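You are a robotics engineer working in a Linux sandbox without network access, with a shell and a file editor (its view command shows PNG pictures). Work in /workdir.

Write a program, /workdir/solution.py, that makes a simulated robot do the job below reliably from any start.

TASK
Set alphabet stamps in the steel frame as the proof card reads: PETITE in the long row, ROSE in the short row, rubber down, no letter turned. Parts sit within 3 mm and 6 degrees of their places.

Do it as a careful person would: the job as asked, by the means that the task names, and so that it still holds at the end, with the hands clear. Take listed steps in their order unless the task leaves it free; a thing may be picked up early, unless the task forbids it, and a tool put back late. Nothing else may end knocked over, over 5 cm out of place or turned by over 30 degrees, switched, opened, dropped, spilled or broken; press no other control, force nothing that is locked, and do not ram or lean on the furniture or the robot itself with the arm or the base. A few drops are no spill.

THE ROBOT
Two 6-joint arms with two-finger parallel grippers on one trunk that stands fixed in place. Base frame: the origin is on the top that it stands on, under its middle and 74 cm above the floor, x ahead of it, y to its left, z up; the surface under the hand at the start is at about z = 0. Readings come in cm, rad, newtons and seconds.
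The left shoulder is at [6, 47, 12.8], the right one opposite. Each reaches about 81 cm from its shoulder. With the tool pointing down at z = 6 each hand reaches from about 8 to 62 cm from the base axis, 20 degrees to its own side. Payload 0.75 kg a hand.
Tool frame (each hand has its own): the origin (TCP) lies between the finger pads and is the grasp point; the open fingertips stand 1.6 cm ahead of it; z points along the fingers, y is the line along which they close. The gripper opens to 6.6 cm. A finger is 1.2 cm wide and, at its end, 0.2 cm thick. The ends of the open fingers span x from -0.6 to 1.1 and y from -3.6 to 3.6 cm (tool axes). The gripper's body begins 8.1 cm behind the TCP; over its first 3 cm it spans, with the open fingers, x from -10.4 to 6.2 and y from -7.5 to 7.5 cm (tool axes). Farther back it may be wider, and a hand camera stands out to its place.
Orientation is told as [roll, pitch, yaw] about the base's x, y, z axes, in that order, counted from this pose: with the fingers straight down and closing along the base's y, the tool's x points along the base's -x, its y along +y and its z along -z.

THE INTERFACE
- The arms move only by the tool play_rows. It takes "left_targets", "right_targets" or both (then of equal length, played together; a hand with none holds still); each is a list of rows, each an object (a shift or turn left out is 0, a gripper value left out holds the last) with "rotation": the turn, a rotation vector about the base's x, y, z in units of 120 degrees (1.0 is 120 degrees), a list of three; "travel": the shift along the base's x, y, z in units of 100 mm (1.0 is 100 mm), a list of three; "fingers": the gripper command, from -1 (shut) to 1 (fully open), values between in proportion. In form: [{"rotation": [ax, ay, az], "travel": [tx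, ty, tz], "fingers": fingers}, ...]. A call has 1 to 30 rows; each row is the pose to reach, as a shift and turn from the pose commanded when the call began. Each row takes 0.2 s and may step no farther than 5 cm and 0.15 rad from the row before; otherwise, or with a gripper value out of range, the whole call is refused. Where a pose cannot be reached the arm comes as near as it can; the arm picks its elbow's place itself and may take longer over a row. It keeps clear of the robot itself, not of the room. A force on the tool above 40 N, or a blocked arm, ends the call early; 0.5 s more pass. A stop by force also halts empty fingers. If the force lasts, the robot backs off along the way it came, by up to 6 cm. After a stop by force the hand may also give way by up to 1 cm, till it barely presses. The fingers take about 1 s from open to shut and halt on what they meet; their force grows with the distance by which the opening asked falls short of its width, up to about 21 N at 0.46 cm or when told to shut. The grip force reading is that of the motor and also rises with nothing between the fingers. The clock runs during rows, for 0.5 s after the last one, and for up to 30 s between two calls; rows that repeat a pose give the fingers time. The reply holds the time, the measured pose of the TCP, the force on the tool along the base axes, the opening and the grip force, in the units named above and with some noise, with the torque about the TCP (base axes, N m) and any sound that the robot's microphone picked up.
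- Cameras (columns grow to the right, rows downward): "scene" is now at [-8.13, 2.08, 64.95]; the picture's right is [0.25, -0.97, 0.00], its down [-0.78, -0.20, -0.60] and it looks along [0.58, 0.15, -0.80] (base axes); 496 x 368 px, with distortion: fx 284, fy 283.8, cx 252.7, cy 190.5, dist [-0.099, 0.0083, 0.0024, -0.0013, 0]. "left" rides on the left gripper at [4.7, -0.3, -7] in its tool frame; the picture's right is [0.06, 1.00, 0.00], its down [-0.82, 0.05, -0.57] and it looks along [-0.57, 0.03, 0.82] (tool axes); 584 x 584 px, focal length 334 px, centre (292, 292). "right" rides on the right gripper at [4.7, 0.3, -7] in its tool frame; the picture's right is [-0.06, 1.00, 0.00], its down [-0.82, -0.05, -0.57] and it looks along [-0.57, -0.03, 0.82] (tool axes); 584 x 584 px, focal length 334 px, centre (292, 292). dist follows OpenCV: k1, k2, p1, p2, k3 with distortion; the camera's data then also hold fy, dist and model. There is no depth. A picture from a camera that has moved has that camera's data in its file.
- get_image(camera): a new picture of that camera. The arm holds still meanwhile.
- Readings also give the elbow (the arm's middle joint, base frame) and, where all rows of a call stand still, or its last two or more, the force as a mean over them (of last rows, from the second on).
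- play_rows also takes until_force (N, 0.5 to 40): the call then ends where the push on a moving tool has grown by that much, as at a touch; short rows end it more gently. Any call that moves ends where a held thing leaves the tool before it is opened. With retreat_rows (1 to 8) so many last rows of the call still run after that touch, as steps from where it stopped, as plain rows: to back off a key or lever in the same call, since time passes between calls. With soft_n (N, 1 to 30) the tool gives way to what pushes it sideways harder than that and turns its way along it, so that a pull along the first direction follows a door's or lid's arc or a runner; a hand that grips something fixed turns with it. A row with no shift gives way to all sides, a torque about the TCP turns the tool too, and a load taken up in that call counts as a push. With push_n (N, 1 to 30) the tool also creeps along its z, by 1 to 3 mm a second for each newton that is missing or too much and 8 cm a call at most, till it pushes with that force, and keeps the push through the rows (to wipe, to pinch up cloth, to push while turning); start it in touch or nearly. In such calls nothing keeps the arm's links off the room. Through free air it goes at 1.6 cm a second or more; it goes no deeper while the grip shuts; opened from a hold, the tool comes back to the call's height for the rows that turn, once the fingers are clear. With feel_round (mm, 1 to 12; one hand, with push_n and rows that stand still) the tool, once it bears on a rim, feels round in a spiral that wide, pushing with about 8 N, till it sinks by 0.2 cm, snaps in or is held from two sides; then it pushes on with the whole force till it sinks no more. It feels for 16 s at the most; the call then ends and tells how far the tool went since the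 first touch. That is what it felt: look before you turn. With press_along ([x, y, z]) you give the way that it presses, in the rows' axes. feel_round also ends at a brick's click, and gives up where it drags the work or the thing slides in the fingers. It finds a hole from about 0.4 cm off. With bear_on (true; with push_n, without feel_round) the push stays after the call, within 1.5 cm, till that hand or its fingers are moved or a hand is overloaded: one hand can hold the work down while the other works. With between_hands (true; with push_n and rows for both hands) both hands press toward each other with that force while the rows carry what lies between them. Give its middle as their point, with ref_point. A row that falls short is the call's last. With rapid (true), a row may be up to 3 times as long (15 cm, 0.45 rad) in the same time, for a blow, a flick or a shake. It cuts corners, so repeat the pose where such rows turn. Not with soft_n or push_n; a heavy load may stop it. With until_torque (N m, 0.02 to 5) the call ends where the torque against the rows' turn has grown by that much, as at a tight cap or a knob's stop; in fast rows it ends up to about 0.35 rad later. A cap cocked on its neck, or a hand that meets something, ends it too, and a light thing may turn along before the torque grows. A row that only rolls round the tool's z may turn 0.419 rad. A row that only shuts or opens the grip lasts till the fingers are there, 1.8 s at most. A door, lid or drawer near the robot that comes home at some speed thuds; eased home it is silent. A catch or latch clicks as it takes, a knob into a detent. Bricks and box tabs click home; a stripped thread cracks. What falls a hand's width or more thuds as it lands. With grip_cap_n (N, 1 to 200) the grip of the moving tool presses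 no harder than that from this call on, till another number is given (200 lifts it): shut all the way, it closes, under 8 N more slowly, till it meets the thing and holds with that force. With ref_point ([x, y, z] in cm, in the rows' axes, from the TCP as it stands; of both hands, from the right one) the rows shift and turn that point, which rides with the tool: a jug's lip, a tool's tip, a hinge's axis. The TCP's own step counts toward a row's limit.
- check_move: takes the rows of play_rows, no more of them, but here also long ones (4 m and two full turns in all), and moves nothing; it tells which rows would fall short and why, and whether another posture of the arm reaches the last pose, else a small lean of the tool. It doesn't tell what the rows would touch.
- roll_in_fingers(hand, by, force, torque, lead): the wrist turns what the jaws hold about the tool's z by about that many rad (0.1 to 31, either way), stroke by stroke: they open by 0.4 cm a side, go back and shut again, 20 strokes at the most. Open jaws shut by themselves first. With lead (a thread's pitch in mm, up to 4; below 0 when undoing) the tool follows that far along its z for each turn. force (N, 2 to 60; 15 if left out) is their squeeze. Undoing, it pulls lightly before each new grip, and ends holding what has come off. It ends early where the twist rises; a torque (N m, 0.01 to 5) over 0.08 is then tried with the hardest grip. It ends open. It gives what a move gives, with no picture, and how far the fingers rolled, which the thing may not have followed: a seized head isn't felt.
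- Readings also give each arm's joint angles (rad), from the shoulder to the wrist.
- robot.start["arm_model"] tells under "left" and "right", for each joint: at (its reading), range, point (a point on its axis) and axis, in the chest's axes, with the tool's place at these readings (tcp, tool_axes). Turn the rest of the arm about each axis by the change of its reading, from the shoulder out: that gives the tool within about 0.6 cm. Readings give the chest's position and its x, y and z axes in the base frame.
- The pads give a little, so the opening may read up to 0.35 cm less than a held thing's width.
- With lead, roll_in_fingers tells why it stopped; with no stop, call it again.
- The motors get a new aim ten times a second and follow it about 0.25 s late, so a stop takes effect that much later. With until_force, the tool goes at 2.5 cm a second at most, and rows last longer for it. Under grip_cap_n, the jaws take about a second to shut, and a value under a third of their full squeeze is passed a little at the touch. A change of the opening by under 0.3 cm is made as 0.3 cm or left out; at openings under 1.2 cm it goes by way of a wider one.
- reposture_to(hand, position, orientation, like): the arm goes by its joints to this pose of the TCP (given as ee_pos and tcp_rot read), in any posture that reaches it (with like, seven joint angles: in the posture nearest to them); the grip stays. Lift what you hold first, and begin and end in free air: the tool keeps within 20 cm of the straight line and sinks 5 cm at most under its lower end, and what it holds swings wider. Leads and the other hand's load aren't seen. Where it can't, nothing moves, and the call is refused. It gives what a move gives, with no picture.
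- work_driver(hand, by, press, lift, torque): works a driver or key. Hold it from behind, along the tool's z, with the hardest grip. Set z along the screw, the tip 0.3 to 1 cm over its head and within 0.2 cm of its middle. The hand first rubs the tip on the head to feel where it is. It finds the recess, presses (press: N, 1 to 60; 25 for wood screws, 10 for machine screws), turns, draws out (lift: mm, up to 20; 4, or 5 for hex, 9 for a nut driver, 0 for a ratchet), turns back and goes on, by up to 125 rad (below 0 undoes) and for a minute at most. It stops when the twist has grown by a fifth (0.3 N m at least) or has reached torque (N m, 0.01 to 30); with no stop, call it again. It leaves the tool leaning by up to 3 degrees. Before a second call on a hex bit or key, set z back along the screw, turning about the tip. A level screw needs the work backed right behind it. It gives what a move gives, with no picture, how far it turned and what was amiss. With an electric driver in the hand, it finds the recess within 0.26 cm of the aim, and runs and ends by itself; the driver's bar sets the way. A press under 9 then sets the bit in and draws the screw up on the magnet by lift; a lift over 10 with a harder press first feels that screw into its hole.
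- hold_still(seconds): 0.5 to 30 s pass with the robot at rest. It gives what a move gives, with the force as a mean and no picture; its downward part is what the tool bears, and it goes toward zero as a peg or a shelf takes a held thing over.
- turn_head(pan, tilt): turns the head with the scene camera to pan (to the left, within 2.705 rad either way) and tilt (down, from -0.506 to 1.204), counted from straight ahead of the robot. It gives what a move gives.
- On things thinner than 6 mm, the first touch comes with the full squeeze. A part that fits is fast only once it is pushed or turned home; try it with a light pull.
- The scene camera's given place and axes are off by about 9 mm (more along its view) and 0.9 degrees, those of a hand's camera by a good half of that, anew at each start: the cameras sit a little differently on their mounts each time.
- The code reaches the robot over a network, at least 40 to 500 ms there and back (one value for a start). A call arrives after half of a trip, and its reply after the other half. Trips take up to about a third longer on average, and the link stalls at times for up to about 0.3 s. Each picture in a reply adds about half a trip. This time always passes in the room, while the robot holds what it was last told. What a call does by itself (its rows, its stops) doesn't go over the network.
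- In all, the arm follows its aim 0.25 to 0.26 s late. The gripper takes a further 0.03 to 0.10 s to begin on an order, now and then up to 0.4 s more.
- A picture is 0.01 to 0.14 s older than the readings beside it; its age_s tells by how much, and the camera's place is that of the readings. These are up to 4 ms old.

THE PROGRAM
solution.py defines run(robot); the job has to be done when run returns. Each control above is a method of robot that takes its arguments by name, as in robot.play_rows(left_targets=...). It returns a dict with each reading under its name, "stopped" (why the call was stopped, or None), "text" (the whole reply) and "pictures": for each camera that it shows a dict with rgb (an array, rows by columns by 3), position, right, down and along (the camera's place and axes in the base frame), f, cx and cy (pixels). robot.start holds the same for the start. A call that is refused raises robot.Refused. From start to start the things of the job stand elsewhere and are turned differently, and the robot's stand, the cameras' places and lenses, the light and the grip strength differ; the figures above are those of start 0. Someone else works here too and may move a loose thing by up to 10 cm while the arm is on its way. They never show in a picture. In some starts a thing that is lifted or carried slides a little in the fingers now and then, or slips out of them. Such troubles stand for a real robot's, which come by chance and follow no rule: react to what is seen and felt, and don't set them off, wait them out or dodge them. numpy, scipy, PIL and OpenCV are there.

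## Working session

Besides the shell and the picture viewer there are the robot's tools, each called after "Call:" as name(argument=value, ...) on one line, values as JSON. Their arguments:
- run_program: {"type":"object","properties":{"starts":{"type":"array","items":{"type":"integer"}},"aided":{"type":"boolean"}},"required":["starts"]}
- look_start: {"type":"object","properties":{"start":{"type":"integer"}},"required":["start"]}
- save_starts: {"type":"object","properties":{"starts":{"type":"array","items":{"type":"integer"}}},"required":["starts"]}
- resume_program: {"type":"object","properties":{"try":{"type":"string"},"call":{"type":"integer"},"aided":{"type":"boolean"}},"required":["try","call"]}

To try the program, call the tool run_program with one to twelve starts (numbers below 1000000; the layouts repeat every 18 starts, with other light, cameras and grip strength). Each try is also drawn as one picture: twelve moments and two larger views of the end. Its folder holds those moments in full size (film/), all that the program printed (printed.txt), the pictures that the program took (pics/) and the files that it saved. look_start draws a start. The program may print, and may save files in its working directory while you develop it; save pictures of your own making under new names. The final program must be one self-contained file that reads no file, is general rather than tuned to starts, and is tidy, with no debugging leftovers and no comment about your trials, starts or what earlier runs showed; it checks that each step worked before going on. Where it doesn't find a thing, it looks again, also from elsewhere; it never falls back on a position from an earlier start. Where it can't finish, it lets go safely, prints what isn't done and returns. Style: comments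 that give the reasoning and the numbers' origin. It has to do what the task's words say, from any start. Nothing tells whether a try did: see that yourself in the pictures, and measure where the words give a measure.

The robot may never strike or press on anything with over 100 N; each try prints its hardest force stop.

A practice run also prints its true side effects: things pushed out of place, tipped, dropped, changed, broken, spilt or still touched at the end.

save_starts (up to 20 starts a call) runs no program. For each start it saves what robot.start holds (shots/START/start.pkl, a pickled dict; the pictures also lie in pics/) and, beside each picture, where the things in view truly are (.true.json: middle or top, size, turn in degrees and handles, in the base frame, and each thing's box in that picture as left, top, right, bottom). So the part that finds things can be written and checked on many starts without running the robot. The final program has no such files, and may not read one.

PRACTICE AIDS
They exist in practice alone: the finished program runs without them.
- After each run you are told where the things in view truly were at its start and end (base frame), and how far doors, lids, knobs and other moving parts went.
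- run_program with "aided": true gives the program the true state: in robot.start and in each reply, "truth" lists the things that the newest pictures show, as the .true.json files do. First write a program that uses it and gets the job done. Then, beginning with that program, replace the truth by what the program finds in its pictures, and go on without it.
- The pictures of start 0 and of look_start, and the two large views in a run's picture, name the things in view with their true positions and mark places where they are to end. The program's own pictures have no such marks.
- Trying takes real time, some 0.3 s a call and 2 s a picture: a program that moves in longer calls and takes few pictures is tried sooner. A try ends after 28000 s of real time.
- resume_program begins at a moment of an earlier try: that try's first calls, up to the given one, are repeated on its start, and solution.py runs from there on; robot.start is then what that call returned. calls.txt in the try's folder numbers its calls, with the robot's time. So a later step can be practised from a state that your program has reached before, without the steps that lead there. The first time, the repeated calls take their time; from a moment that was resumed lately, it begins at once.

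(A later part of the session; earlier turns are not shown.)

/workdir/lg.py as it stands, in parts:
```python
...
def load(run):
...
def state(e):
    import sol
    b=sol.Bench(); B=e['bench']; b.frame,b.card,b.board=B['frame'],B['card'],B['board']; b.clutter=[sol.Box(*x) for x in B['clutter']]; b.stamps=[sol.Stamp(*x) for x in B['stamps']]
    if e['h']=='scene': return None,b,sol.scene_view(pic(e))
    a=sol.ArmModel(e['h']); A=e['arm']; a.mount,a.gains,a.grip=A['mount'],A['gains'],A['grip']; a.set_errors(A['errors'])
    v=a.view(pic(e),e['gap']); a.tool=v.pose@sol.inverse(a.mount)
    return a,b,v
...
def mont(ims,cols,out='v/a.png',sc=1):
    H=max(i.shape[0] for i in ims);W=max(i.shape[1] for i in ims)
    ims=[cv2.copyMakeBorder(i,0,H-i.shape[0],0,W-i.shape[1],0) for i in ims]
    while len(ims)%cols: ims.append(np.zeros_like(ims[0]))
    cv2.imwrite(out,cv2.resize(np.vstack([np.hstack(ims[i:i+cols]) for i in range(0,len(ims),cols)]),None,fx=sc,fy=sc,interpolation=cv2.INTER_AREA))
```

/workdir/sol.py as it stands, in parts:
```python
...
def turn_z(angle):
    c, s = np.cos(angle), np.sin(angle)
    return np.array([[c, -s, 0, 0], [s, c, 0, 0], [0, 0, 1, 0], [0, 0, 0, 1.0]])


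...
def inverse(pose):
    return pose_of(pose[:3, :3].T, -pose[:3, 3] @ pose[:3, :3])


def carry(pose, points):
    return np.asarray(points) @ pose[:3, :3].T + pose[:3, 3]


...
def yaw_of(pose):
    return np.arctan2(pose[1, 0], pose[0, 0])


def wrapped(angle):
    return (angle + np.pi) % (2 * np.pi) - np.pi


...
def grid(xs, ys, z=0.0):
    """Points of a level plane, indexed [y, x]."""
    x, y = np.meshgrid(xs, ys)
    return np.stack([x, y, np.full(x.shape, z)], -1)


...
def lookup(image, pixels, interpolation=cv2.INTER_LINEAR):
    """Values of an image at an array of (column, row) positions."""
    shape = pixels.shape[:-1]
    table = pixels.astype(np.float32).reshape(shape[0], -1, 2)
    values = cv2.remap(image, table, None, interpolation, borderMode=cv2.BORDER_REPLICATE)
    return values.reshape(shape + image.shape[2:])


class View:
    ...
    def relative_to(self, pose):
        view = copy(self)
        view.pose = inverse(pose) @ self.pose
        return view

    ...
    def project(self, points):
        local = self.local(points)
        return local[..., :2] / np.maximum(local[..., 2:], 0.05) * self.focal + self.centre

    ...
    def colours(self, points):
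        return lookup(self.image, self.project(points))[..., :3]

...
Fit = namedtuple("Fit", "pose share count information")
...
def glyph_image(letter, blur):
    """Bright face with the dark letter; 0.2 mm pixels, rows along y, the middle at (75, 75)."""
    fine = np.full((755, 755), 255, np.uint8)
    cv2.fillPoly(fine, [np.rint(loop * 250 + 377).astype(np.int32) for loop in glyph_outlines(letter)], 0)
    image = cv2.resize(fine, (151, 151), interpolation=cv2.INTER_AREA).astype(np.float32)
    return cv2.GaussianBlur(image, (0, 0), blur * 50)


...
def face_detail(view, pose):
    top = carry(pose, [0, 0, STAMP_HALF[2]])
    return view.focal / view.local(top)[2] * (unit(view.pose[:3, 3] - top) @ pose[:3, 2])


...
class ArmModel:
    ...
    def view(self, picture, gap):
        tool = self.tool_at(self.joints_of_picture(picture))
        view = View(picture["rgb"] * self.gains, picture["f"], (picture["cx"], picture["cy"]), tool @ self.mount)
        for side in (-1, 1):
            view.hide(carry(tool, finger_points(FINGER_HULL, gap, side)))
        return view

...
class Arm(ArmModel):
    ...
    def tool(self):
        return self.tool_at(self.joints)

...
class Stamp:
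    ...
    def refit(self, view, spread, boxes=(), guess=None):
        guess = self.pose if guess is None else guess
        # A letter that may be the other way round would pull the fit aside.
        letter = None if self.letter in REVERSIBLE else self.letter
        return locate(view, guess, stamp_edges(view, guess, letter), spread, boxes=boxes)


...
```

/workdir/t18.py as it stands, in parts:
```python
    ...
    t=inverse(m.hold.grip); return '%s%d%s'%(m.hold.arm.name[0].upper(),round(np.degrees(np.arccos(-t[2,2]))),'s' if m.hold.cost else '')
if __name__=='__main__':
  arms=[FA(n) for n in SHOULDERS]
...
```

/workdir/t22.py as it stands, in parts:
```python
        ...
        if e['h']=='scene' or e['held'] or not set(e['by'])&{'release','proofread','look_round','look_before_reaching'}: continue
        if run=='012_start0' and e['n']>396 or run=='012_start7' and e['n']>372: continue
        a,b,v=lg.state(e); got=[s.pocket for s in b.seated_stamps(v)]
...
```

```bash
cd /workdir && cat dev.py lg.py sh.py ev.sh ed.py build.py
```

```text
import pickle, time, sys, traceback
np.set_printoptions(precision=2,suppress=True,linewidth=200)
LOG=dict(pics=[],moves=[],truth=[],ev=[])
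_out=open('log.txt','w'); _S={}
def say(*a): print(_S['spy'].n,*a,file=_out,flush=True)
class Spy:
    def __init__(s,r): s._r=r; s.start=r.start; s.Refused=r.Refused; s.n=0; s.last=r.start; LOG['truth'].append(r.start.get('truth',[])); _S['spy']=s
    def __getattr__(s,k):
        def f(**kw):
            rep=getattr(s._r,k)(**kw); s.n+=1
            if k=='get_image':
                c=kw['camera']; fr=sys._getframe(1); names=[]
                while fr and len(names)<12: names.append(fr.f_code.co_name); fr=fr.f_back
                j=_S['job']; b=j.bench; a=next((a for a in j.arms if a.name==c),None)
                LOG['pics'].append(dict(n=s.n,h=c,cam={a:b for a,b in rep['pictures'][c].items() if a!='rgb'},gap=s.last.get(c+'_finger_gap'),by=[n for n in names if n!='w'],truth=rep.get('truth'),
                    arm=a and dict(mount=a.mount,errors=a.errors,gains=a.gains,grip=a.grip),held=j.held and j.held.letter,
                    bench=dict(frame=b.frame,card=b.card,board=b.board,clutter=[tuple(x) for x in b.clutter],stamps=[(x.letter,x.pose,x.detail) for x in b.stamps])))
            elif k=='check_move':
                if 'short' in rep['text']: say('  CHECK',rep['text'][:400].replace('\n',' | '))
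            elif 'clock' in rep:
                s.last=rep
                if rep['stopped']: say('STOPPED',rep['stopped'])
                for line in rep['text'].split('\n'):
                    if 'sound' in line or 'thud' in line or 'short' in line: say('TEXT',line[:200])
            return rep
        return f
def _wrap(cls,name,pre=None,post=None):
    o=getattr(cls,name)
    def w(self,*a,**k):
        st=pre(self,*a,**k) if pre else None
        r=o(self,*a,**k)
        if post: post(self,r,st,*a,**k)
        return r
    setattr(cls,name,w)
def _st(s): return '%s(%.1f,%.1f,%.1f|%d|%d)'%(s.letter,*s.pose[:3,3],np.degrees(yaw_of(s.pose)),np.degrees(np.arccos(np.clip(s.pose[2,2],-1,1))))
def _fpost(self,r,q0,path,gap=None,**o):
    c=np.array([q0]+[self.joints_for(t) for t in path])
    LOG['moves'].append(dict(n=self.robot.n,h=self.name,want=c[-1],d=c[-2]-c[-3],got=self.joints,aim=backward(shift(*-self.shoulder)@self.aim),force=self.robot.last[self.name+'_force'],rows=len(path)))
_wrap(Arm,'follow',lambda s,*a,**k:s.joints,_fpost)
_wrap(Typesetter,'__init__',lambda s,r:_S.update(job=s))
_wrap(Typesetter,'calibrate',None,lambda s,r,st:say('MAP',' '.join(_st(x) for x in s.bench.stamps),s.bench.frame[:2,3]))
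_wrap(Typesetter,'pick',lambda s,x,h:say('PICK',_st(x),h.arm.name,'gap %.1f'%h.gap,'pitch %.0f lean %.0f'%(np.degrees(np.arccos(np.clip(-h.grip[2,2],-1,1))),np.degrees(np.arccos(np.clip(-(x.pose@inverse(h.grip))[2,2],-1,1))))))
def _gp(s,r,g,arm):
    d=step_between(g,arm.grip); say('  grip',np.degrees(d[:3]),d[3:]*10,arm.gap)
_wrap(Typesetter,'study_grip',lambda s,a:a.grip,_gp)
_wrap(Typesetter,'set_down',lambda s,a,p:say('SETDOWN',p[:3,3],'lean %.0f'%np.degrees(np.arccos(min(1,-(p@inverse(a.grip))[2,2])))))
def _ins(s,a,p):
    _S['in']=inverse(s.bench.frame)@p; say('INSERT',s.held.letter,a.name,_S['in'][:2,3],'turn %.0f'%np.degrees(yaw_of(_S['in'])),'cam %+.0f'%(_S['in']@inverse(a.grip))[0,0])
_wrap(Typesetter,'insert',_ins)
def _mf(b,r,st,f):
    fr=sys._getframe(2)
    if fr.f_code.co_name=='foot':
        a=fr.f_locals['arm']; m=step_between(np.eye(4),shift(z=2.3)@inverse(f@_S['in'])@a.tool@a.grip@shift(z=-2.3)); fit=fr.f_locals['fit']
        say('    foot',m[3:]*10,'rot',np.degrees(m[:3]).round(1),'sh %.2f n %d'%(fit.share,fit.count),'F',_S['spy'].last[a.name+'_force'])
    elif st is not None and apart(st,f)>0.3: say('FRAME moved',step_between(st,f))
_wrap(Bench,'move_frame',lambda b,f:b.frame,_mf)
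def _up(b,r,st,v):
    gone=[t for x,t in st.items() if x not in b.stamps]; new=[_st(x) for x in b.stamps if x not in st]
    if (gone or new) and sys._getframe(2).f_code.co_name!='calibrate': say('  UPDATE gone',gone,'new',new)
_wrap(Bench,'update',lambda b,v:{x:_st(x) for x in b.stamps},_up)
def _rel(s,a,p):
    m=step_between(p,a.tool@a.grip); say('  release',np.degrees(m[:3]).round(1),m[3:]*10); return s.held
_wrap(Typesetter,'release',_rel,lambda s,r,x,a,p:say('  left',_st(x),'off',step_between(p,x.pose)[3:]*10,'LOOSE' if x in s.bench.loose_stamps() else 'set'))
_wrap(Typesetter,'inspect',lambda s,x:say('INSPECT',_st(x)),lambda s,r,st,x:say('  read',_st(x),round(x.detail,1)))
for _n in ('search_near','search_table','proofread','overview'): _wrap(Typesetter,_n,lambda s,*a,_n=_n:say(_n.upper(),*a))
_step=Typesetter.step
def step(self):
    try: return _step(self)
    except Exception as e:
        say('TROUBLE',type(e).__name__,e,[f.name for f in traceback.extract_tb(e.__traceback__) if f.name not in('w','step')]); raise
Typesetter.step=step
_run=run
def run(robot):
    t=time.process_time()
    try: _run(Spy(robot))
    finally:
        pickle.dump(LOG,open('log.pkl','wb')); say('cpu',round(time.process_time()-t),'clock',_S['spy'].last['clock'])
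import pickle,glob,cv2,numpy as np,json
def load(run):
    d=pickle.load(open(f'runs/{run}/log.pkl','rb'))
    files=sorted([f for f in glob.glob(f'runs/{run}/pics/*.png') if '/000_' not in f],key=lambda f:int(f.split('/')[-1].split('_')[0]))
    assert len(files)==len(d['pics']),(len(files),len(d['pics']))
    for e,f in zip(d['pics'],files): e['file']=f
    T={}
    for e in d['pics']:
        for t in e['truth'] or []:
            if 'size' in t: T[(t['name'],round(t['centre'][0]),round(t['centre'][1]))]=t
    d['things']=list(T.values())
    return d
def pic(e): return dict(e['cam'],rgb=cv2.imread(e['file'])[:,:,::-1].copy())
def state(e):
    import sol
    b=sol.Bench(); B=e['bench']; b.frame,b.card,b.board=B['frame'],B['card'],B['board']; b.clutter=[sol.Box(*x) for x in B['clutter']]; b.stamps=[sol.Stamp(*x) for x in B['stamps']]
    if e['h']=='scene': return None,b,sol.scene_view(pic(e))
    a=sol.ArmModel(e['h']); A=e['arm']; a.mount,a.gains,a.grip=A['mount'],A['gains'],A['grip']; a.set_errors(A['errors'])
    v=a.view(pic(e),e['gap']); a.tool=v.pose@sol.inverse(a.mount)
    return a,b,v
def at(run,n):
    d=load(run); return min(d['pics'],key=lambda e:abs(e['n']-n))
def draw(im,v,pose,half,col=(0,255,255),s=1):
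    import sol,itertools
    C=np.array(list(itertools.product((-1,1),repeat=3))); P=sol.carry(pose,C*half)
    if v.local(P)[:,2].min()<1: return
    p=(v.project(P)+.5)*s-.5
    for i in range(8):
        for j in range(i):
            if np.abs(C[i]-C[j]).sum()==2: cv2.line(im,tuple((p[i]*16).astype(int).tolist()),tuple((p[j]*16).astype(int).tolist()),col,1,cv2.LINE_AA,4)
def mont(ims,cols,out='v/a.png',sc=1):
    H=max(i.shape[0] for i in ims);W=max(i.shape[1] for i in ims)
    ims=[cv2.copyMakeBorder(i,0,H-i.shape[0],0,W-i.shape[1],0) for i in ims]
    while len(ims)%cols: ims.append(np.zeros_like(ims[0]))
    cv2.imwrite(out,cv2.resize(np.vstack([np.hstack(ims[i:i+cols]) for i in range(0,len(ims),cols)]),None,fx=sc,fy=sc,interpolation=cv2.INTER_AREA))
# usage: sh.py cols scale run:n,n ...   pictures with the believed stamps drawn in
import sys,lg,cv2,sol
ims=[]
for a in sys.argv[3:]:
    run,ns=a.split(':'); d=lg.load(run)
    for n in ns.split(','):
        for e in ([min(d['pics'],key=lambda e:abs(e['n']-int(n)))] if n.isdigit() else [e for e in d['pics'] if n in e['by']]):
            arm,b,v=lg.state(e); im=cv2.imread(e['file'])
            if arm:
                for s in b.stamps: lg.draw(im,v,s.pose,sol.STAMP_HALF)
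                if arm.grip is not None: lg.draw(im,v,arm.tool@arm.grip,sol.STAMP_HALF,(0,0,255))
            cv2.putText(im,run+' %d'%e['n'],(5,im.shape[0]-8),0,0.6,(0,255,255),1); ims.append(im)
lg.mont(ims,int(sys.argv[1]),sc=float(sys.argv[2]))
#!/bin/bash
# events of a run, repeated lines folded
for r in "$@"; do echo "== $r"; grep -v '^[0-9]*   ' runs/$r/log.txt | grep -v MAP | cut -c1-${W:-170} | awk '{k=$0; sub(/^[0-9]+ /,"",k); c[k]++; if(c[k]<=2) print}' ; done
def sub(f,a,b):
    f='/workdir/src/'+[x for x in __import__('os').listdir('/workdir/src') if x.startswith(f)][0] if f[:2].isdigit() else f
    s=open(f).read(); assert s.count(a)==1,(f,a,s.count(a)); open(f,'w').write(s.replace(a,b))
def between(f,a,b,new):
    """replace from the start of a up to (not including) b; b None = end of file"""
    f='/workdir/src/'+[x for x in __import__('os').listdir('/workdir/src') if x.startswith(f)][0] if f[:2].isdigit() else f
    s=open(f).read(); assert s.count(a)==1,(f,a,s.count(a)); i=s.index(a); j=len(s) if b is None else s.index(b,i+1); open(f,'w').write(s[:i]+new+s[j:])
import glob,sys
s=''.join(open(f).read() for f in sorted(glob.glob('/workdir/src/*.py'))).rstrip()+'\n'
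open('/workdir/sol.py','w').write(s)
if len(sys.argv)>1:
    for f in sys.argv[1:]:
        if f!='final': s+='\n\n'+open(f).read()
    open('/workdir/solution.py','w').write(s)
```

```bash
cd /workdir && ./ev.sh 015_start12 | tail -40; grep -n "CHECK" runs/015_start12/log.txt | head -12 | cut -c1-420
```

```text
342 TEXT left hand out of reach, approached as far as the arm can: row 4 (row 4: the arm would meet the robot's body; short by 2.3 cm and 0.017 rad)
348 PICK R(17.5,39.0,0.7|-75|81) left gap 3.4 pitch 110 lean 28
350 TEXT left hand out of reach, approached as far as the arm can: row 4 (row 4: the arm would meet the robot's body; short by 2.3 cm and 0.017 rad)
356 PICK R(17.4,39.0,0.7|-75|79) left gap 3.4 pitch 110 lean 31
358 TEXT left hand out of reach, approached as far as the arm can: row 5 (row 5: the arm would meet the robot's body; short by 2.4 cm and 0.017 rad)
364 PICK R(17.4,39.0,0.7|-76|81) left gap 3.4 pitch 110 lean 29
372 PICK R(17.4,39.0,0.7|-75|78) left gap 3.4 pitch 110 lean 31
374 TEXT left hand out of reach, approached as far as the arm can: row 5 (row 5: the arm would meet the robot's body; short by 2.6 cm and 0.017 rad)
379 PICK R(17.4,39.0,0.7|-76|80) left gap 3.4 pitch 110 lean 29
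381 TEXT left hand out of reach, approached as far as the arm can: row 4 (row 4: the arm would meet the robot's body; short by 2.5 cm and 0.017 rad)
387 PICK R(17.4,39.0,0.7|-76|81) left gap 3.4 pitch 110 lean 29
395 PICK R(17.4,39.0,0.7|-75|78) left gap 3.4 pitch 110 lean 32
397 TEXT left hand out of reach, approached as far as the arm can: row 5 (row 5: the arm would meet the robot's body; short by 2.4 cm and 0.017 rad)
402 PICK R(17.3,38.9,0.6|-76|80) left gap 3.4 pitch 110 lean 29
411 TEXT left hand out of reach, approached as far as the arm can: row 4 (row 4: the arm would meet the robot's body; short by 2.7 cm and 0.017 rad)
418 TEXT left hand out of reach, approached as far as the arm can: row 4 (row 4: the arm would meet the robot's body; short by 2.5 cm and 0.017 rad)
437 PICK R(17.5,39.0,0.7|-76|81) left gap 3.4 pitch 110 lean 29
439 TEXT left hand out of reach, approached as far as the arm can: row 4 (row 4: the arm would meet the robot's body; short by 2.6 cm and 0.017 rad)
453 TEXT left hand out of reach, approached as far as the arm can: row 4 (row 4: the arm would meet the robot's body; short by 2.6 cm and 0.017 rad)
472 PICK R(17.4,38.9,0.7|-76|80) left gap 3.4 pitch 110 lean 29
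479 PICK R(17.4,38.9,0.6|-76|80) left gap 3.4 pitch 110 lean 29
481 TEXT left hand out of reach, approached as far as the arm can: row 4 (row 4: the arm would meet the robot's body; short by 2.7 cm and 0.017 rad)
486 PICK R(17.4,38.9,0.6|-76|81) left gap 3.4 pitch 110 lean 29
507 PICK R(17.4,38.9,0.7|-76|81) left gap 3.4 pitch 110 lean 29
528 PICK R(17.5,39.0,0.7|-76|81) left gap 3.4 pitch 110 lean 29
535 PICK R(17.4,38.9,0.7|-76|81) left gap 3.4 pitch 110 lean 29
570 PICK R(17.4,39.0,0.6|-76|81) left gap 3.4 pitch 110 lean 29
577 PICK R(17.4,39.0,0.6|-76|81) left gap 3.4 pitch 110 lean 29
605 PICK R(17.4,38.9,0.6|-76|81) left gap 3.4 pitch 110 lean 29
633 PICK R(17.4,39.0,0.6|-76|80) left gap 3.4 pitch 110 lean 29
738 PICK R(17.4,39.0,0.7|-76|80) left gap 3.4 pitch 110 lean 29
817 PICK R(17.4,39.0,0.7|-74|78) left gap 3.4 pitch 110 lean 31
819 TEXT left hand out of reach, approached as far as the arm can: row 5 (row 5: the arm would meet the robot's body; short by 2.6 cm and 0.017 rad)
826 PICK R(17.4,38.9,0.7|-76|80) left gap 3.4 pitch 110 lean 29
833 PICK R(17.4,39.0,0.7|-74|78) left gap 3.4 pitch 110 lean 32
835 TEXT left hand out of reach, approached as far as the arm can: row 5 (row 5: the arm would meet the robot's body; short by 2.3 cm and 0.017 rad)
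841 PICK R(17.5,39.0,0.6|-76|78) left gap 4.4 pitch 90 lean 12
845 TEXT left hand out of reach, approached as far as the arm can: row 2 (row 2: the arm would meet the robot's body; short by 0.6 cm and 0.017 rad)
845 TROUBLE Trouble the arm fell short ['fetch', 'pick', 'move', 'follow']
849 cpu 137 clock 980.7
77:322   CHECK left hand would fall short: row 8, 9, 10 (row 8: the arm would meet the robot's body; short by 1.1 cm and 0.0 rad; no clear posture reaches the last pose from here; it does with the tool turned by [-0.105, 0.506, 0.035] rad about the base axes)
84:337   CHECK left hand would fall short: row 17, 18 (row 17: the arm would meet the robot's body; short by 1.6 cm and 0.0 rad; no clear posture reaches the last pose from here; it does with the tool turned by [0.506, 0.105, -0.017] rad about the base axes)
88:345   CHECK left hand would fall short: row 7, 8 (row 7: the arm would meet the robot's body; short by 3.1 cm and 0.017 rad; no clear posture reaches the last pose from here; it does with the tool turned by [-0.052, 0.262, 0.017] rad about the base axes)
290:822   CHECK left hand would fall short: row 4, 5 (row 4: the arm would meet the robot's body; short by 2.2 cm and 0.017 rad; another posture of the arm reaches the last pose)
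297:838   CHECK left hand would fall short: row 7, 8, 9 (row 7: the arm would meet the robot's body; short by 2.6 cm and 0.017 rad; no clear posture reaches the last pose from here; it does with the tool turned by [0.157, 0.506, -0.035] rad about the base axes)
```

```bash
cd /workdir && sed -n 1,6p runs/015_start12/log.txt | cut -c1-700; sed -n 72,104p runs/015_start12/log.txt | cut -c1-200; tail -12 runs/015_start12/log.txt | cut -c1-200;  python3 sh.py 3 0.8 015_start12:324,326,340,349,357,842
```

```text
4 OVERVIEW
81 OVERVIEW
83 MAP E(37.3,-16.9,2.9|-7|0) E(43.0,-16.7,3.0|-79|0) E(43.8,-12.3,3.2|12|0) O(21.3,-6.1,2.7|108|0) Q(26.1,-4.2,3.0|89|0) I(36.0,-3.9,3.0|94|0) C(32.1,1.8,3.1|169|0) P(38.1,31.9,3.0|90|0) S(44.5,38.5,2.9|-31|0) T(41.4,46.2,3.1|106|0) L(26.1,31.8,2.8|7|0) F(32.1,37.9,2.9|83|0) B(26.1,37.8,2.9|81|0) None(17.8,39.1,1.1|104|90) T(36.4,47.3,2.9|23|0) [29.56 16.79]
83 INSPECT None(17.8,39.1,1.1|104|90)
86   read R(18.0,39.0,1.1|-76|90) 16.9
89 PICK P(38.1,31.9,3.0|90|0) left gap 3.4 pitch 0 lean 0
309     foot [ 0.18  0.85 22.02] rot [ 0.2  0.1 -0.3] sh 0.87 n 105 F [0.5, 0.5, 1.2]
311     foot [-0.33  0.17 12.27] rot [0.1 0.1 0.1] sh 0.72 n 73 F [0.7, 0.8, 4.1]
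313     foot [-0.09  0.04  4.88] rot [ 0.1  0.1 -0.1] sh 0.67 n 58 F [0.6, 0.2, 2.6]
314   release [-0.1 -0.1  0.1] [-1.17 -0.15  0.84]
319   left E(33.1,10.4,3.7|-89|0) off [ 0. -0.  0.] set
322   CHECK left hand would fall short: row 8, 9, 10 (row 8: the arm would meet the robot's body; short by 1.1 cm and 0.0 rad; no clear posture reaches the last pose from here; it does with the tool t
325 PICK R(18.0,39.0,1.1|-76|90) left gap 3.4 pitch 110 lean 19
327 TEXT left hand out of reach, approached as far as the arm can: row 4 (row 4: the arm would meet the robot's body; short by 2.4 cm and 0.017 rad)
327 TROUBLE Trouble the arm fell short ['fetch', 'pick', 'follow']
332 PICK R(17.7,39.0,0.9|-75|87) left gap 3.4 pitch 110 lean 22
334 TEXT left hand out of reach, approached as far as the arm can: row 4 (row 4: the arm would meet the robot's body; short by 2.4 cm and 0.017 rad)
334 TROUBLE Trouble the arm fell short ['fetch', 'pick', 'follow']
337   CHECK left hand would fall short: row 17, 18 (row 17: the arm would meet the robot's body; short by 1.6 cm and 0.0 rad; no clear posture reaches the last pose from here; it does with the tool tu
340 PICK R(17.7,39.0,0.8|-75|84) left gap 3.4 pitch 110 lean 25
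342 TEXT left hand out of reach, approached as far as the arm can: row 4 (row 4: the arm would meet the robot's body; short by 2.3 cm and 0.017 rad)
342 TROUBLE Trouble the arm fell short ['fetch', 'pick', 'follow']
345   CHECK left hand would fall short: row 7, 8 (row 7: the arm would meet the robot's body; short by 3.1 cm and 0.017 rad; no clear posture reaches the last pose from here; it does with the tool tur
348 PICK R(17.5,39.0,0.7|-75|81) left gap 3.4 pitch 110 lean 28
350 TEXT left hand out of reach, approached as far as the arm can: row 4 (row 4: the arm would meet the robot's body; short by 2.3 cm and 0.017 rad)
350 TROUBLE Trouble the arm fell short ['fetch', 'pick', 'follow']
356 PICK R(17.4,39.0,0.7|-75|79) left gap 3.4 pitch 110 lean 31
358 TEXT left hand out of reach, approached as far as the arm can: row 5 (row 5: the arm would meet the robot's body; short by 2.4 cm and 0.017 rad)
358 TROUBLE Trouble the arm fell short ['fetch', 'pick', 'follow']
364 PICK R(17.4,39.0,0.7|-76|81) left gap 3.4 pitch 110 lean 29
366 TEXT left hand out of reach, approached as far as the arm can: row 4 (row 4: the arm would meet the robot's body; short by 2.3 cm and 0.017 rad)
366 TROUBLE Trouble the arm fell short ['fetch', 'pick', 'follow']
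372 PICK R(17.4,39.0,0.7|-75|78) left gap 3.4 pitch 110 lean 31
374 TEXT left hand out of reach, approached as far as the arm can: row 5 (row 5: the arm would meet the robot's body; short by 2.6 cm and 0.017 rad)
374 TROUBLE Trouble the arm fell short ['fetch', 'pick', 'follow']
379 PICK R(17.4,39.0,0.7|-76|80) left gap 3.4 pitch 110 lean 29
381 TEXT left hand out of reach, approached as far as the arm can: row 4 (row 4: the arm would meet the robot's body; short by 2.5 cm and 0.017 rad)
381 TROUBLE Trouble the arm fell short ['fetch', 'pick', 'follow']
387 PICK R(17.4,39.0,0.7|-76|81) left gap 3.4 pitch 110 lean 29
822   CHECK left hand would fall short: row 4, 5 (row 4: the arm would meet the robot's body; short by 2.2 cm and 0.017 rad; another posture of the arm reaches the last pose)
826 PICK R(17.4,38.9,0.7|-76|80) left gap 3.4 pitch 110 lean 29
828 TEXT left hand out of reach, approached as far as the arm can: row 4 (row 4: the arm would meet the robot's body; short by 2.3 cm and 0.017 rad)
828 TROUBLE Trouble the arm fell short ['fetch', 'pick', 'follow']
833 PICK R(17.4,39.0,0.7|-74|78) left gap 3.4 pitch 110 lean 32
835 TEXT left hand out of reach, approached as far as the arm can: row 5 (row 5: the arm would meet the robot's body; short by 2.3 cm and 0.017 rad)
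835 TROUBLE Trouble the arm fell short ['fetch', 'pick', 'follow']
838   CHECK left hand would fall short: row 7, 8, 9 (row 7: the arm would meet the robot's body; short by 2.6 cm and 0.017 rad; no clear posture reaches the last pose from here; it does with the tool 
841 PICK R(17.5,39.0,0.6|-76|78) left gap 4.4 pitch 90 lean 12
845 TEXT left hand out of reach, approached as far as the arm can: row 2 (row 2: the arm would meet the robot's body; short by 0.6 cm and 0.017 rad)
845 TROUBLE Trouble the arm fell short ['fetch', 'pick', 'move', 'follow']
849 cpu 137 clock 980.7
```

View /workdir/v/a.png

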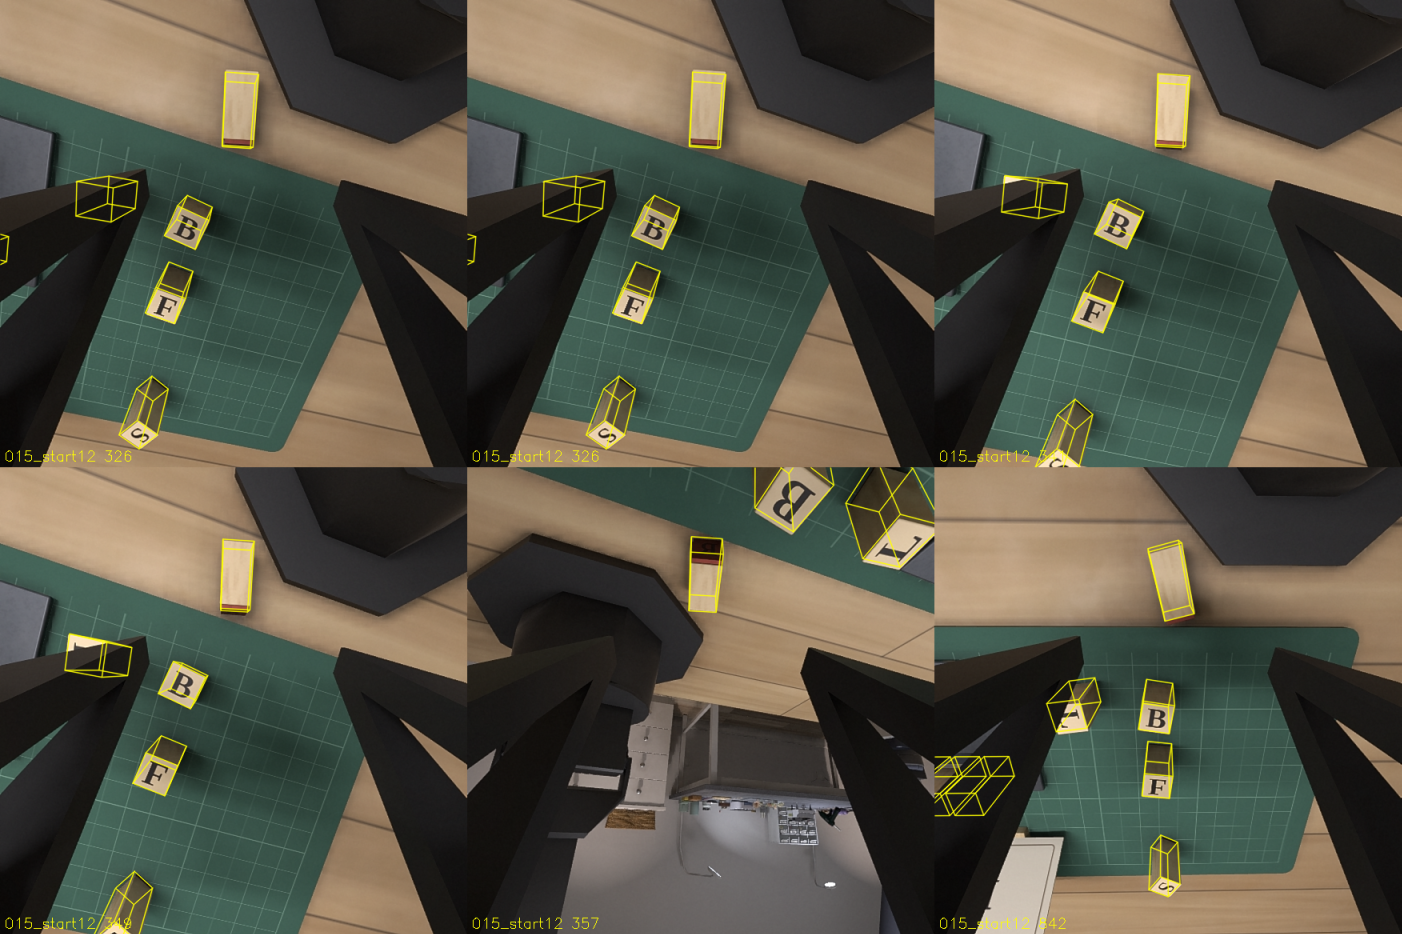

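```bash
cd /workdir && cat probe.py; sed -n 318,345p runs/015_start12/calls.txt | cut -c1-260
```

```text
def run(robot):
    out=open('log.txt','w')
    arm=Arm(robot,'left'); arm.take_aim(4)
    arm.follow(arm.swing(arm.tool,shift(33,47,24)@TOOL_DOWN))
    sh=SHOULDERS['left']
    def rmin(R,az):
        lo,hi=7.,22.
        def ok(r):
            t=shift(sh[0]+r*np.cos(az),sh[1]+r*np.sin(az),1.1)@turn_z(az)@R@shift(*-PINCH)
            return arm.allows(arm.swing(arm.tool,shift(6*np.cos(az),6*np.sin(az),12)@t)[::4]+[shift(z=5)@t,t])
        if not ok(hi): return 99
        for _ in range(5):
            m=(lo+hi)/2
            if ok(m): hi=m
            else: lo=m
        return round(hi,1)
    for gap in (6.6,3.4):
        arm.set_gap(gap)
        for lean in (0,15,30):
            print(gap,lean,[(s,rmin(turn_y(np.radians(lean))@TOOL_DOWN@turn_z(np.radians(s)),-0.65)) for s in (0,15,30,45,60,90,120,135,150,165)],file=out,flush=True)
318 383.1 s play_rows
319 383.3 s get_image
320 385.0 s check_move
321 389.3 s play_rows
322 389.5 s check_move
323 391.3 s check_move
324 391.5 s check_move
325 393.4 s play_rows
326 393.6 s get_image
327 395.3 s play_rows
328 396.6 s play_rows
329 397.5 s reposture_to
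330 399.1 s check_move
331 399.3 s check_move
332 400.6 s play_rows
333 400.8 s get_image
334 402.4 s play_rows
335 403.7 s play_rows
336 404.6 s reposture_to
337 406.2 s check_move
338 408.1 s check_move
339 408.3 s check_move
340 409.6 s play_rows
341 409.8 s get_image
342 411.4 s play_rows
343 412.8 s play_rows
344 413.7 s reposture_to
345 415.2 s check_move
```

```bash
cd /workdir && export OMP_NUM_THREADS=1 OPENBLAS_NUM_THREADS=1 && python3 build.py && cat > t23.py <<'E'
import lg,sol,glob,numpy as np,cv2
from sol import *
np.set_printoptions(precision=2,suppress=True,linewidth=200)
d=lg.load('015_start7')
e=[e for e in d['pics'] if e['held']=='I'][0]
print([t for t in e['truth'] if 'size' in t][:3])
ims=[]
for run in ['012_start0','012_start2','012_start3','013_start0','013_start7','015_start7','015_start12','015_start13','015_start16']:
    try: d=lg.load(run)
    except Exception as x: print(run,x); continue
    for L in 'IO':
        es=[e for e in d['pics'] if e['held']==L and 'study_grip' in e['by']]
        for e in es[:1]:
            a,b,v=lg.state(e); c=v.relative_to(a.tool)
            fit=Stamp(L,None,0).refit(c,[0.02,0.08,0.01,0.25,0.1,0.25],guess=a.grip)
            s=np.linspace(-1.3,1.3,260)
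            im=lookup(cv2.imread(e['file']),c.project(carry(fit.pose,grid(s,s[::-1],2.3))),cv2.INTER_CUBIC)
            cv2.putText(im,'%s %.0f'%(run,face_detail(c,fit.pose)),(2,12),0,0.4,(0,255,255),1); ims.append(im)
lg.mont(ims,6)
E
python3 t23.py
```

```text
[{'name': 'steel stamp frame', 'centre': [29.4, 17.0, 1.8], 'size': [20.0, 12.8, 2.4], 'yaw': -90.0, 'tilt': 0, 'foot_top_z': [0.6, 3.0]}, {'name': 'letter p stamp', 'centre': [32.9, 23.5, 3.7], 'size': [2.2, 2.2, 4.6], 'yaw': -90.0, 'tilt': 0, 'foot_top_z': [1.4, 6.0]}, {'name': 'letter e stamp', 'centre': [46.3, -7.1, 2.9], 'size': [2.2, 2.2, 4.6], 'yaw': 133.0, 'tilt': 0, 'foot_top_z': [0.6, 5.2]}]
```

View /workdir/v/a.png

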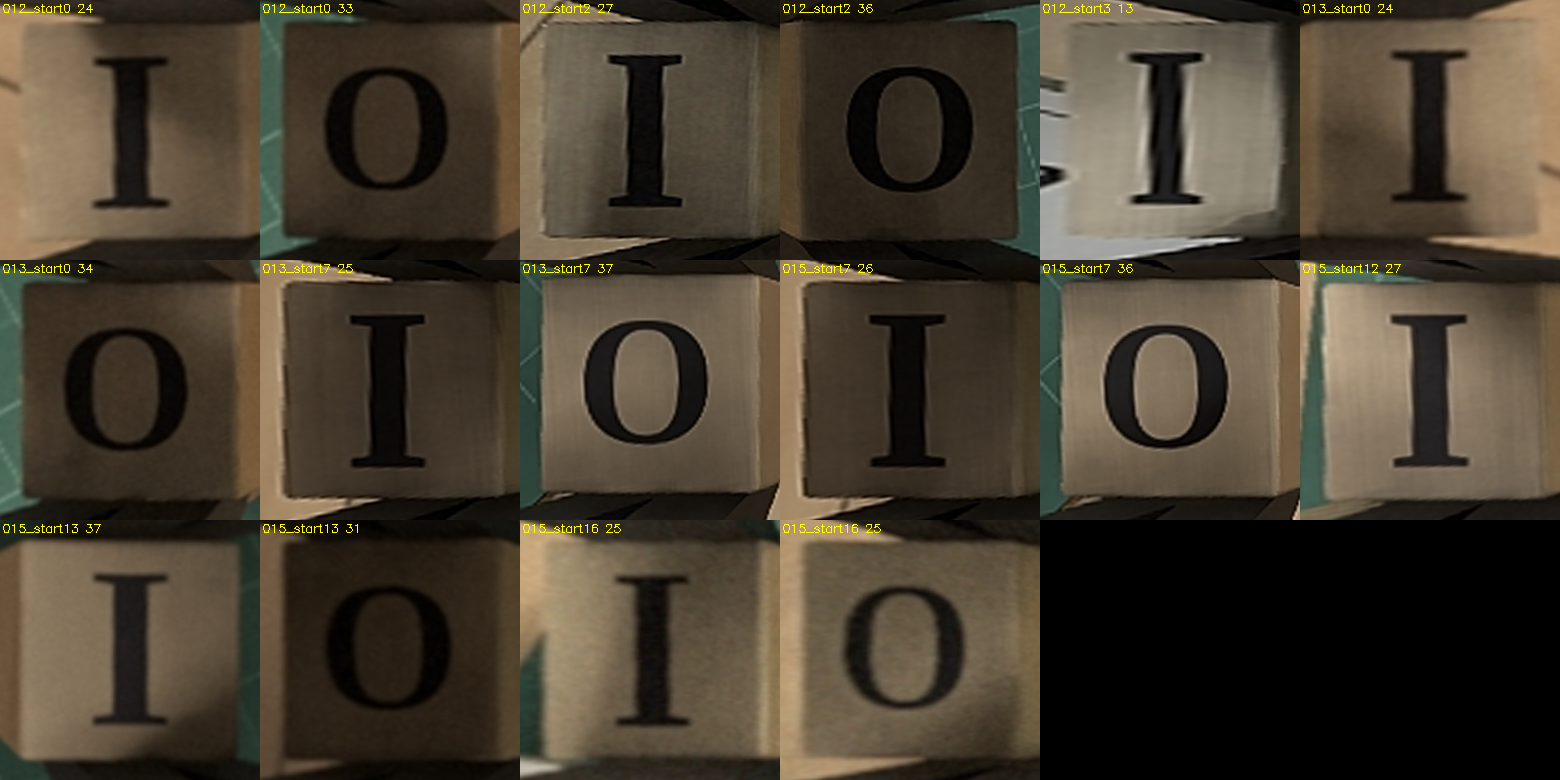

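```bash
cd /workdir && export OMP_NUM_THREADS=1 OPENBLAS_NUM_THREADS=1 && cat > t23.py <<'E'
import lg,sol,glob,sys,numpy as np,cv2
from sol import *
np.set_printoptions(precision=2,suppress=True,linewidth=200)
def offset(view,pose,letter):
    xs=np.linspace(-0.6,0.6,25); ys=np.linspace(0,1.35,136)
    halves=[np.gradient(view.colours(carry(pose,grid(xs,side*ys,2.3))).mean(2),axis=0) for side in (1,-1)]
    def edge(at,sign):
        out=[]
        for h in halves:
            c=np.full(len(xs),at)
            for w in (0.1,0.06,0.04,0.04,0.04):
                W=np.maximum(sign*h,0)**2*np.exp(-((ys[:,None]-c)/w)**2/2)+1e-9
                c=(W*ys[:,None]).sum(0)/W.sum(0)
            out.append(c)
        return (out[0]-out[1])/2,(out[0]+out[1])/2
    b,bw=edge(1.09,-1); g,gw=edge(0.75 if letter=='I' else 0.59,1)
    m=np.abs(xs)<0.26
    return np.median(g[m])-np.median(b[np.abs(xs)<0.41]),np.median(bw),np.median(gw[m]),b.std()
if __name__=='__main__':
  for run in sys.argv[1:] or ['012_start0','012_start2','012_start3','013_start0','013_start7','015_start7','015_start12','015_start13','015_start16']:
    d=lg.load(run)
    for L in 'IO':
        out=[]
        for e in [e for e in d['pics'] if e['held']==L and e['arm'] and e['arm']['grip'] is not None]:
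            a,b,v=lg.state(e); c=v.relative_to(a.tool)
            t=[t for t in e['truth'] if t['name']=='letter %s stamp'%L.lower()]
            if not t or abs(a.grip[1,1])<0.9 or t[0]['tilt']>30: continue
            fit=Stamp(L,None,0).refit(c,[0.02,0.08,0.01,0.25,0.1,0.25],guess=a.grip) if 'study_grip' in e['by'] else Fit(a.grip,0,0,0)
            p=fit.pose
            if abs(wrapped(yaw_of(a.tool@p)-np.radians(t[0]['yaw'])))>1.5: p=p@turn_z(np.pi)
            out.append(offset(c,p,L))
        if out: out=np.array(out); print(run,L,e['h'],'%+.0f'%p[1,1],'%.0f'%face_detail(c,p),out[:,0]*10,out[:,1:].mean(0)*10)
E
python3 t23.py
```

```text
012_start0 I left +1 40 [0.11 0.17 0.16 0.16 0.17 0.17 0.16 0.18 0.15 0.16 0.18 0.17 0.15 0.16 0.15 0.15 0.15 0.15] [10.83  7.58  0.08]
012_start0 O left -1 34 [0.16 0.09 0.08 0.07 0.08 0.08] [10.83  6.02  0.1 ]
012_start2 I left -1 37 [-0.12 -0.11 -0.1  -0.07 -0.09  0.21  0.17  0.16  0.15  0.16  0.17  0.15  0.16] [10.96  7.6   0.16]
012_start2 O left +1 37 [0.16 0.14 0.14 0.15 0.15 0.15 0.16 0.15 0.15 0.15] [10.81  6.1   0.08]
012_start3 I right -1 13 [ 0.25 -0.44  0.24  0.23  0.22  0.23] [11.86  7.59  0.43]
013_start0 I left +1 24 [0.51 0.16 0.22 0.2  0.23 0.35 0.25 0.19 0.23 0.26 0.48 0.25 0.23 0.36 0.25] [10.8   7.49  0.14]
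013_start0 O left -1 34 [0.21 0.1  0.09 0.09 0.09 0.1 ] [10.8   5.99  0.07]
013_start7 I left +1 26 [0.23 0.15 0.16 0.15 0.15 0.14] [10.84  7.6   0.15]
013_start7 O left -1 37 [0.15 0.18 0.19 0.19 0.19 0.19] [10.8   6.09  0.03]
015_start7 I left +1 26 [0.17 0.15 0.14 0.15 0.13 0.12] [10.84  7.59  0.13]
015_start7 O left -1 36 [0.17 0.2  0.2  0.21 0.21 0.2 ] [10.79  6.09  0.02]
015_start12 I left -1 29 [-0.07 -0.01  0.    0.1   0.14  0.12  0.1   0.12  0.12  0.11] [10.85  7.56  0.16]
015_start13 I left +1 35 [0.05 0.08 0.09 0.08 0.07 0.11 0.08 0.11 0.14 0.16 0.17 0.18 0.19] [11.06  7.7   0.05]
015_start13 O right -1 31 [0.27 0.27 0.22 0.23 0.21 0.24 0.18 0.22 0.22 0.22] [11.03  6.15  0.17]
015_start16 I right +1 25 [ 0.19 -0.38 -0.2  -0.14 -0.2  -0.15 -0.23 -0.2  -0.2  -0.19 -0.21 -0.17] [10.7   7.58  0.19]
015_start16 O right -1 24 [0.29 0.32 0.32 0.29 0.31 0.3 ] [11.14  6.1   0.13]
```

```bash
cd /workdir && export OMP_NUM_THREADS=1 OPENBLAS_NUM_THREADS=1 && cat > t24.py <<'E'
import lg,sol,glob,sys,numpy as np,cv2
from sol import *
ims={'I':[],'O':[]}
for run in ['012_start0','012_start2','013_start7','015_start12','015_start13','015_start16']:
    d=lg.load(run)
    for L in 'IO':
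        out=[]
        for e in [e for e in d['pics'] if e['held']==L and e['arm'] and e['arm']['grip'] is not None and 'insert' in e['by']]:
            a,b,v=lg.state(e); c=v.relative_to(a.tool)
            t=[t for t in e['truth'] if t['name']=='letter %s stamp'%L.lower()]
            if not t: continue
            p=a.grip
            if abs(wrapped(yaw_of(a.tool@p)-np.radians(t[0]['yaw'])))>1.5: p=p@turn_z(np.pi)
            s=np.linspace(-1.3,1.3,260)
            out.append(lookup(cv2.imread(e['file']).astype(np.float32),c.project(carry(p,grid(s,s[::-1],2.3))),cv2.INTER_CUBIC))
        if not out: out=[np.ones((260,260,3),np.float32)]
        m=np.mean(out,0); g=np.log(m.mean(2)+3)
        w=((glyph_image(L,0.05)[10:141,10:141][::-1]>250)).astype(np.float32); w=cv2.resize(w,(260,260)); w[:32]=0;w[-32:]=0;w[:,:32]=0;w[:,-32:]=0
        hp=g-cv2.GaussianBlur(g*w,(0,0),10)/(cv2.GaussianBlur(w,(0,0),10)+1e-6)
        ims[L].append(np.vstack([np.clip(m*200/np.percentile(m,80),0,255).astype(np.uint8),cv2.cvtColor(np.clip(128+hp*2500*w,0,255).astype(np.uint8),8)]))
lg.mont(ims['I']+ims['O'],6)
E
python3 t24.py
```

```text
/workdir/t24.py:17: RuntimeWarning: invalid value encountered in log
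  m=np.mean(out,0); g=np.log(m.mean(2)+3)
/workdir/t24.py:20: RuntimeWarning: invalid value encountered in cast
  ims[L].append(np.vstack([np.clip(m*200/np.percentile(m,80),0,255).astype(np.uint8),cv2.cvtColor(np.clip(128+hp*2500*w,0,255).astype(np.uint8),8)]))
```

View /workdir/v/a.png

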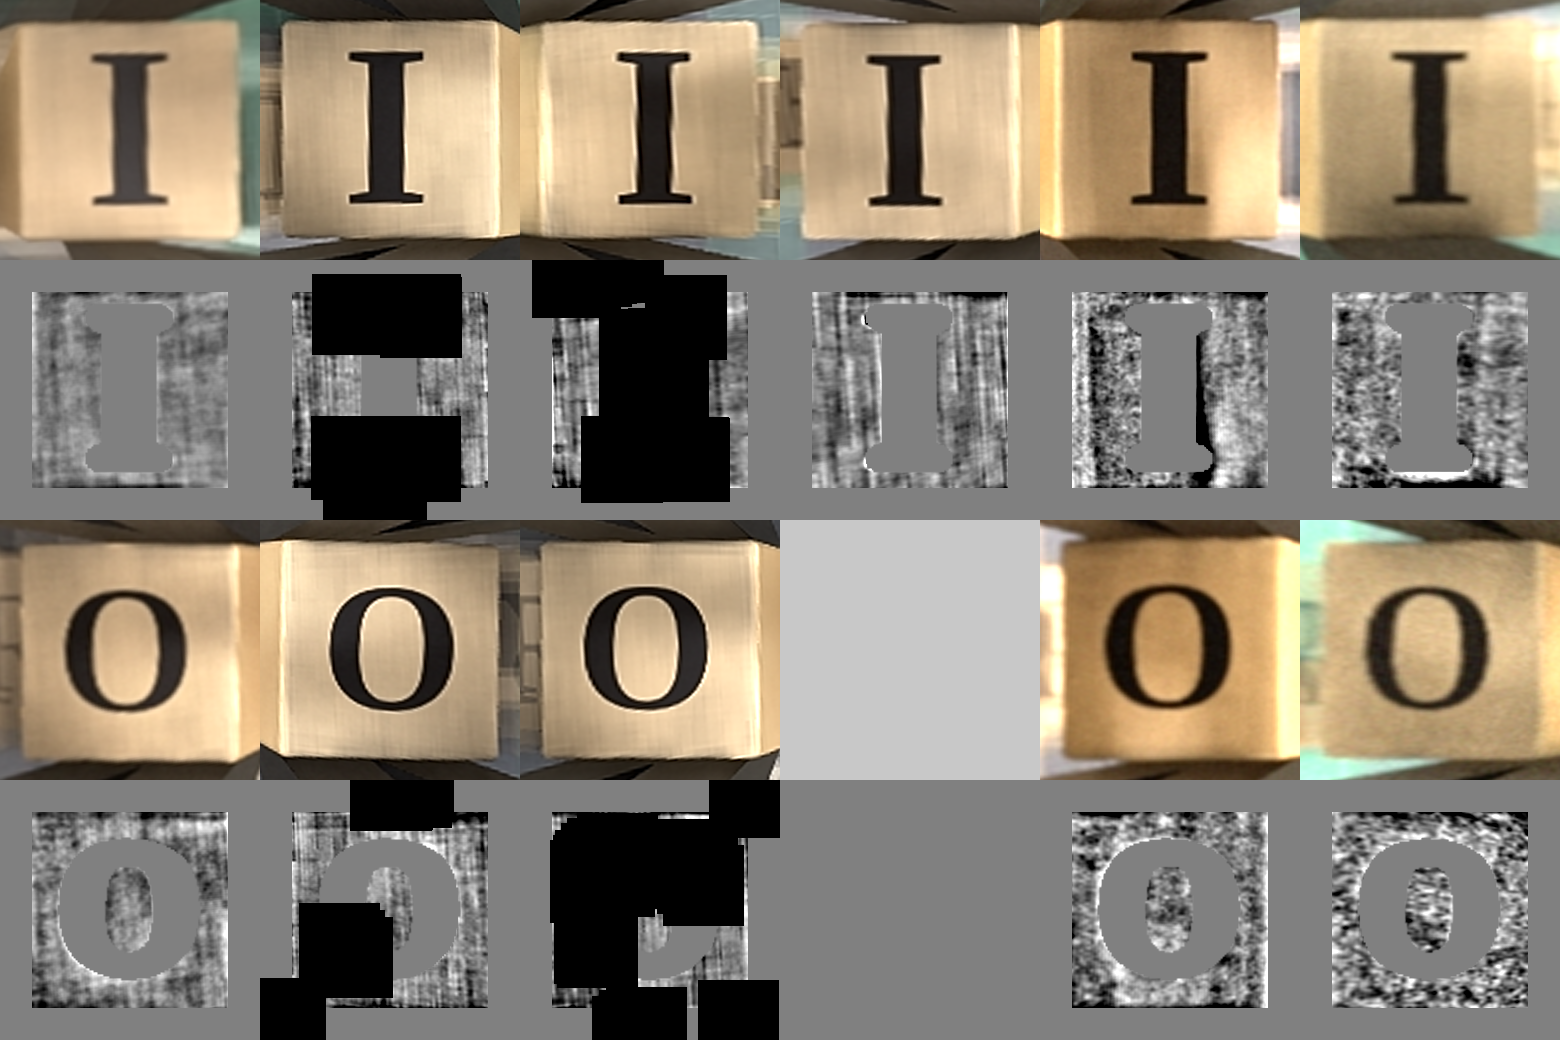

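```bash
cd /workdir && export OMP_NUM_THREADS=1 OPENBLAS_NUM_THREADS=1 && cat > t25.py <<'E'
import lg,sol,glob,sys,pickle,numpy as np,cv2
from sol import *
np.set_printoptions(precision=2,suppress=True,linewidth=200)
def cases(runs):
  for run in runs:
    d=lg.load(run)
    for e in [e for e in d['pics'] if 'pick' in e['by'] or 'release' in e['by'] or 'way_up' in ' '.join(e['by'])]:
        for L,p,_ in e['bench']['stamps']:
            if L in ('I','O') and p[2,2]>0.9:
                a,b,v=lg.state(e); eye=carry(inverse(p),v.pose[:3,3])
                if abs(eye[1])>1.6 or abs(eye[0])>10 or eye[2]>22: continue
                t=[t for t in e['truth'] if t['name']=='letter %s stamp'%L.lower()]
                if not t: continue
                p=Stamp(L,p,0).refit(v,[0.01, 0.01, 0.04, 0.25, 0.25, 0.3]).pose
                if abs(wrapped(yaw_of(p)-np.radians(t[0]['yaw'])))>1.5: p=p@turn_z(np.pi)
                yield run,e,L,v,p
if __name__=='__main__':
    ims=[];C=[]
    for run,e,L,v,p in cases(['012_start0','012_start2','012_start3','013_start0','013_start3','013_start7','015_start7','015_start12','015_start13','015_start16']):
        s=np.linspace(-1.6,1.6,160); eye=carry(inverse(p),v.pose[:3,3])
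        im=lookup(cv2.imread(e['file']),v.project(carry(p,grid(s,s[::-1],2.3))),cv2.INTER_CUBIC)
        cv2.putText(im,'%s %d %.1f %.0f'%(run[1:3]+run[9:],e['n'],eye[1],eye[2]),(2,12),0,0.4,(0,255,255),1); ims.append(im); C.append((run,e,L,p))
    pickle.dump(C,open('io.pkl','wb')); print(len(ims)); lg.mont(ims[-70:],10)
E
python3 t25.py
```

```text
145
```

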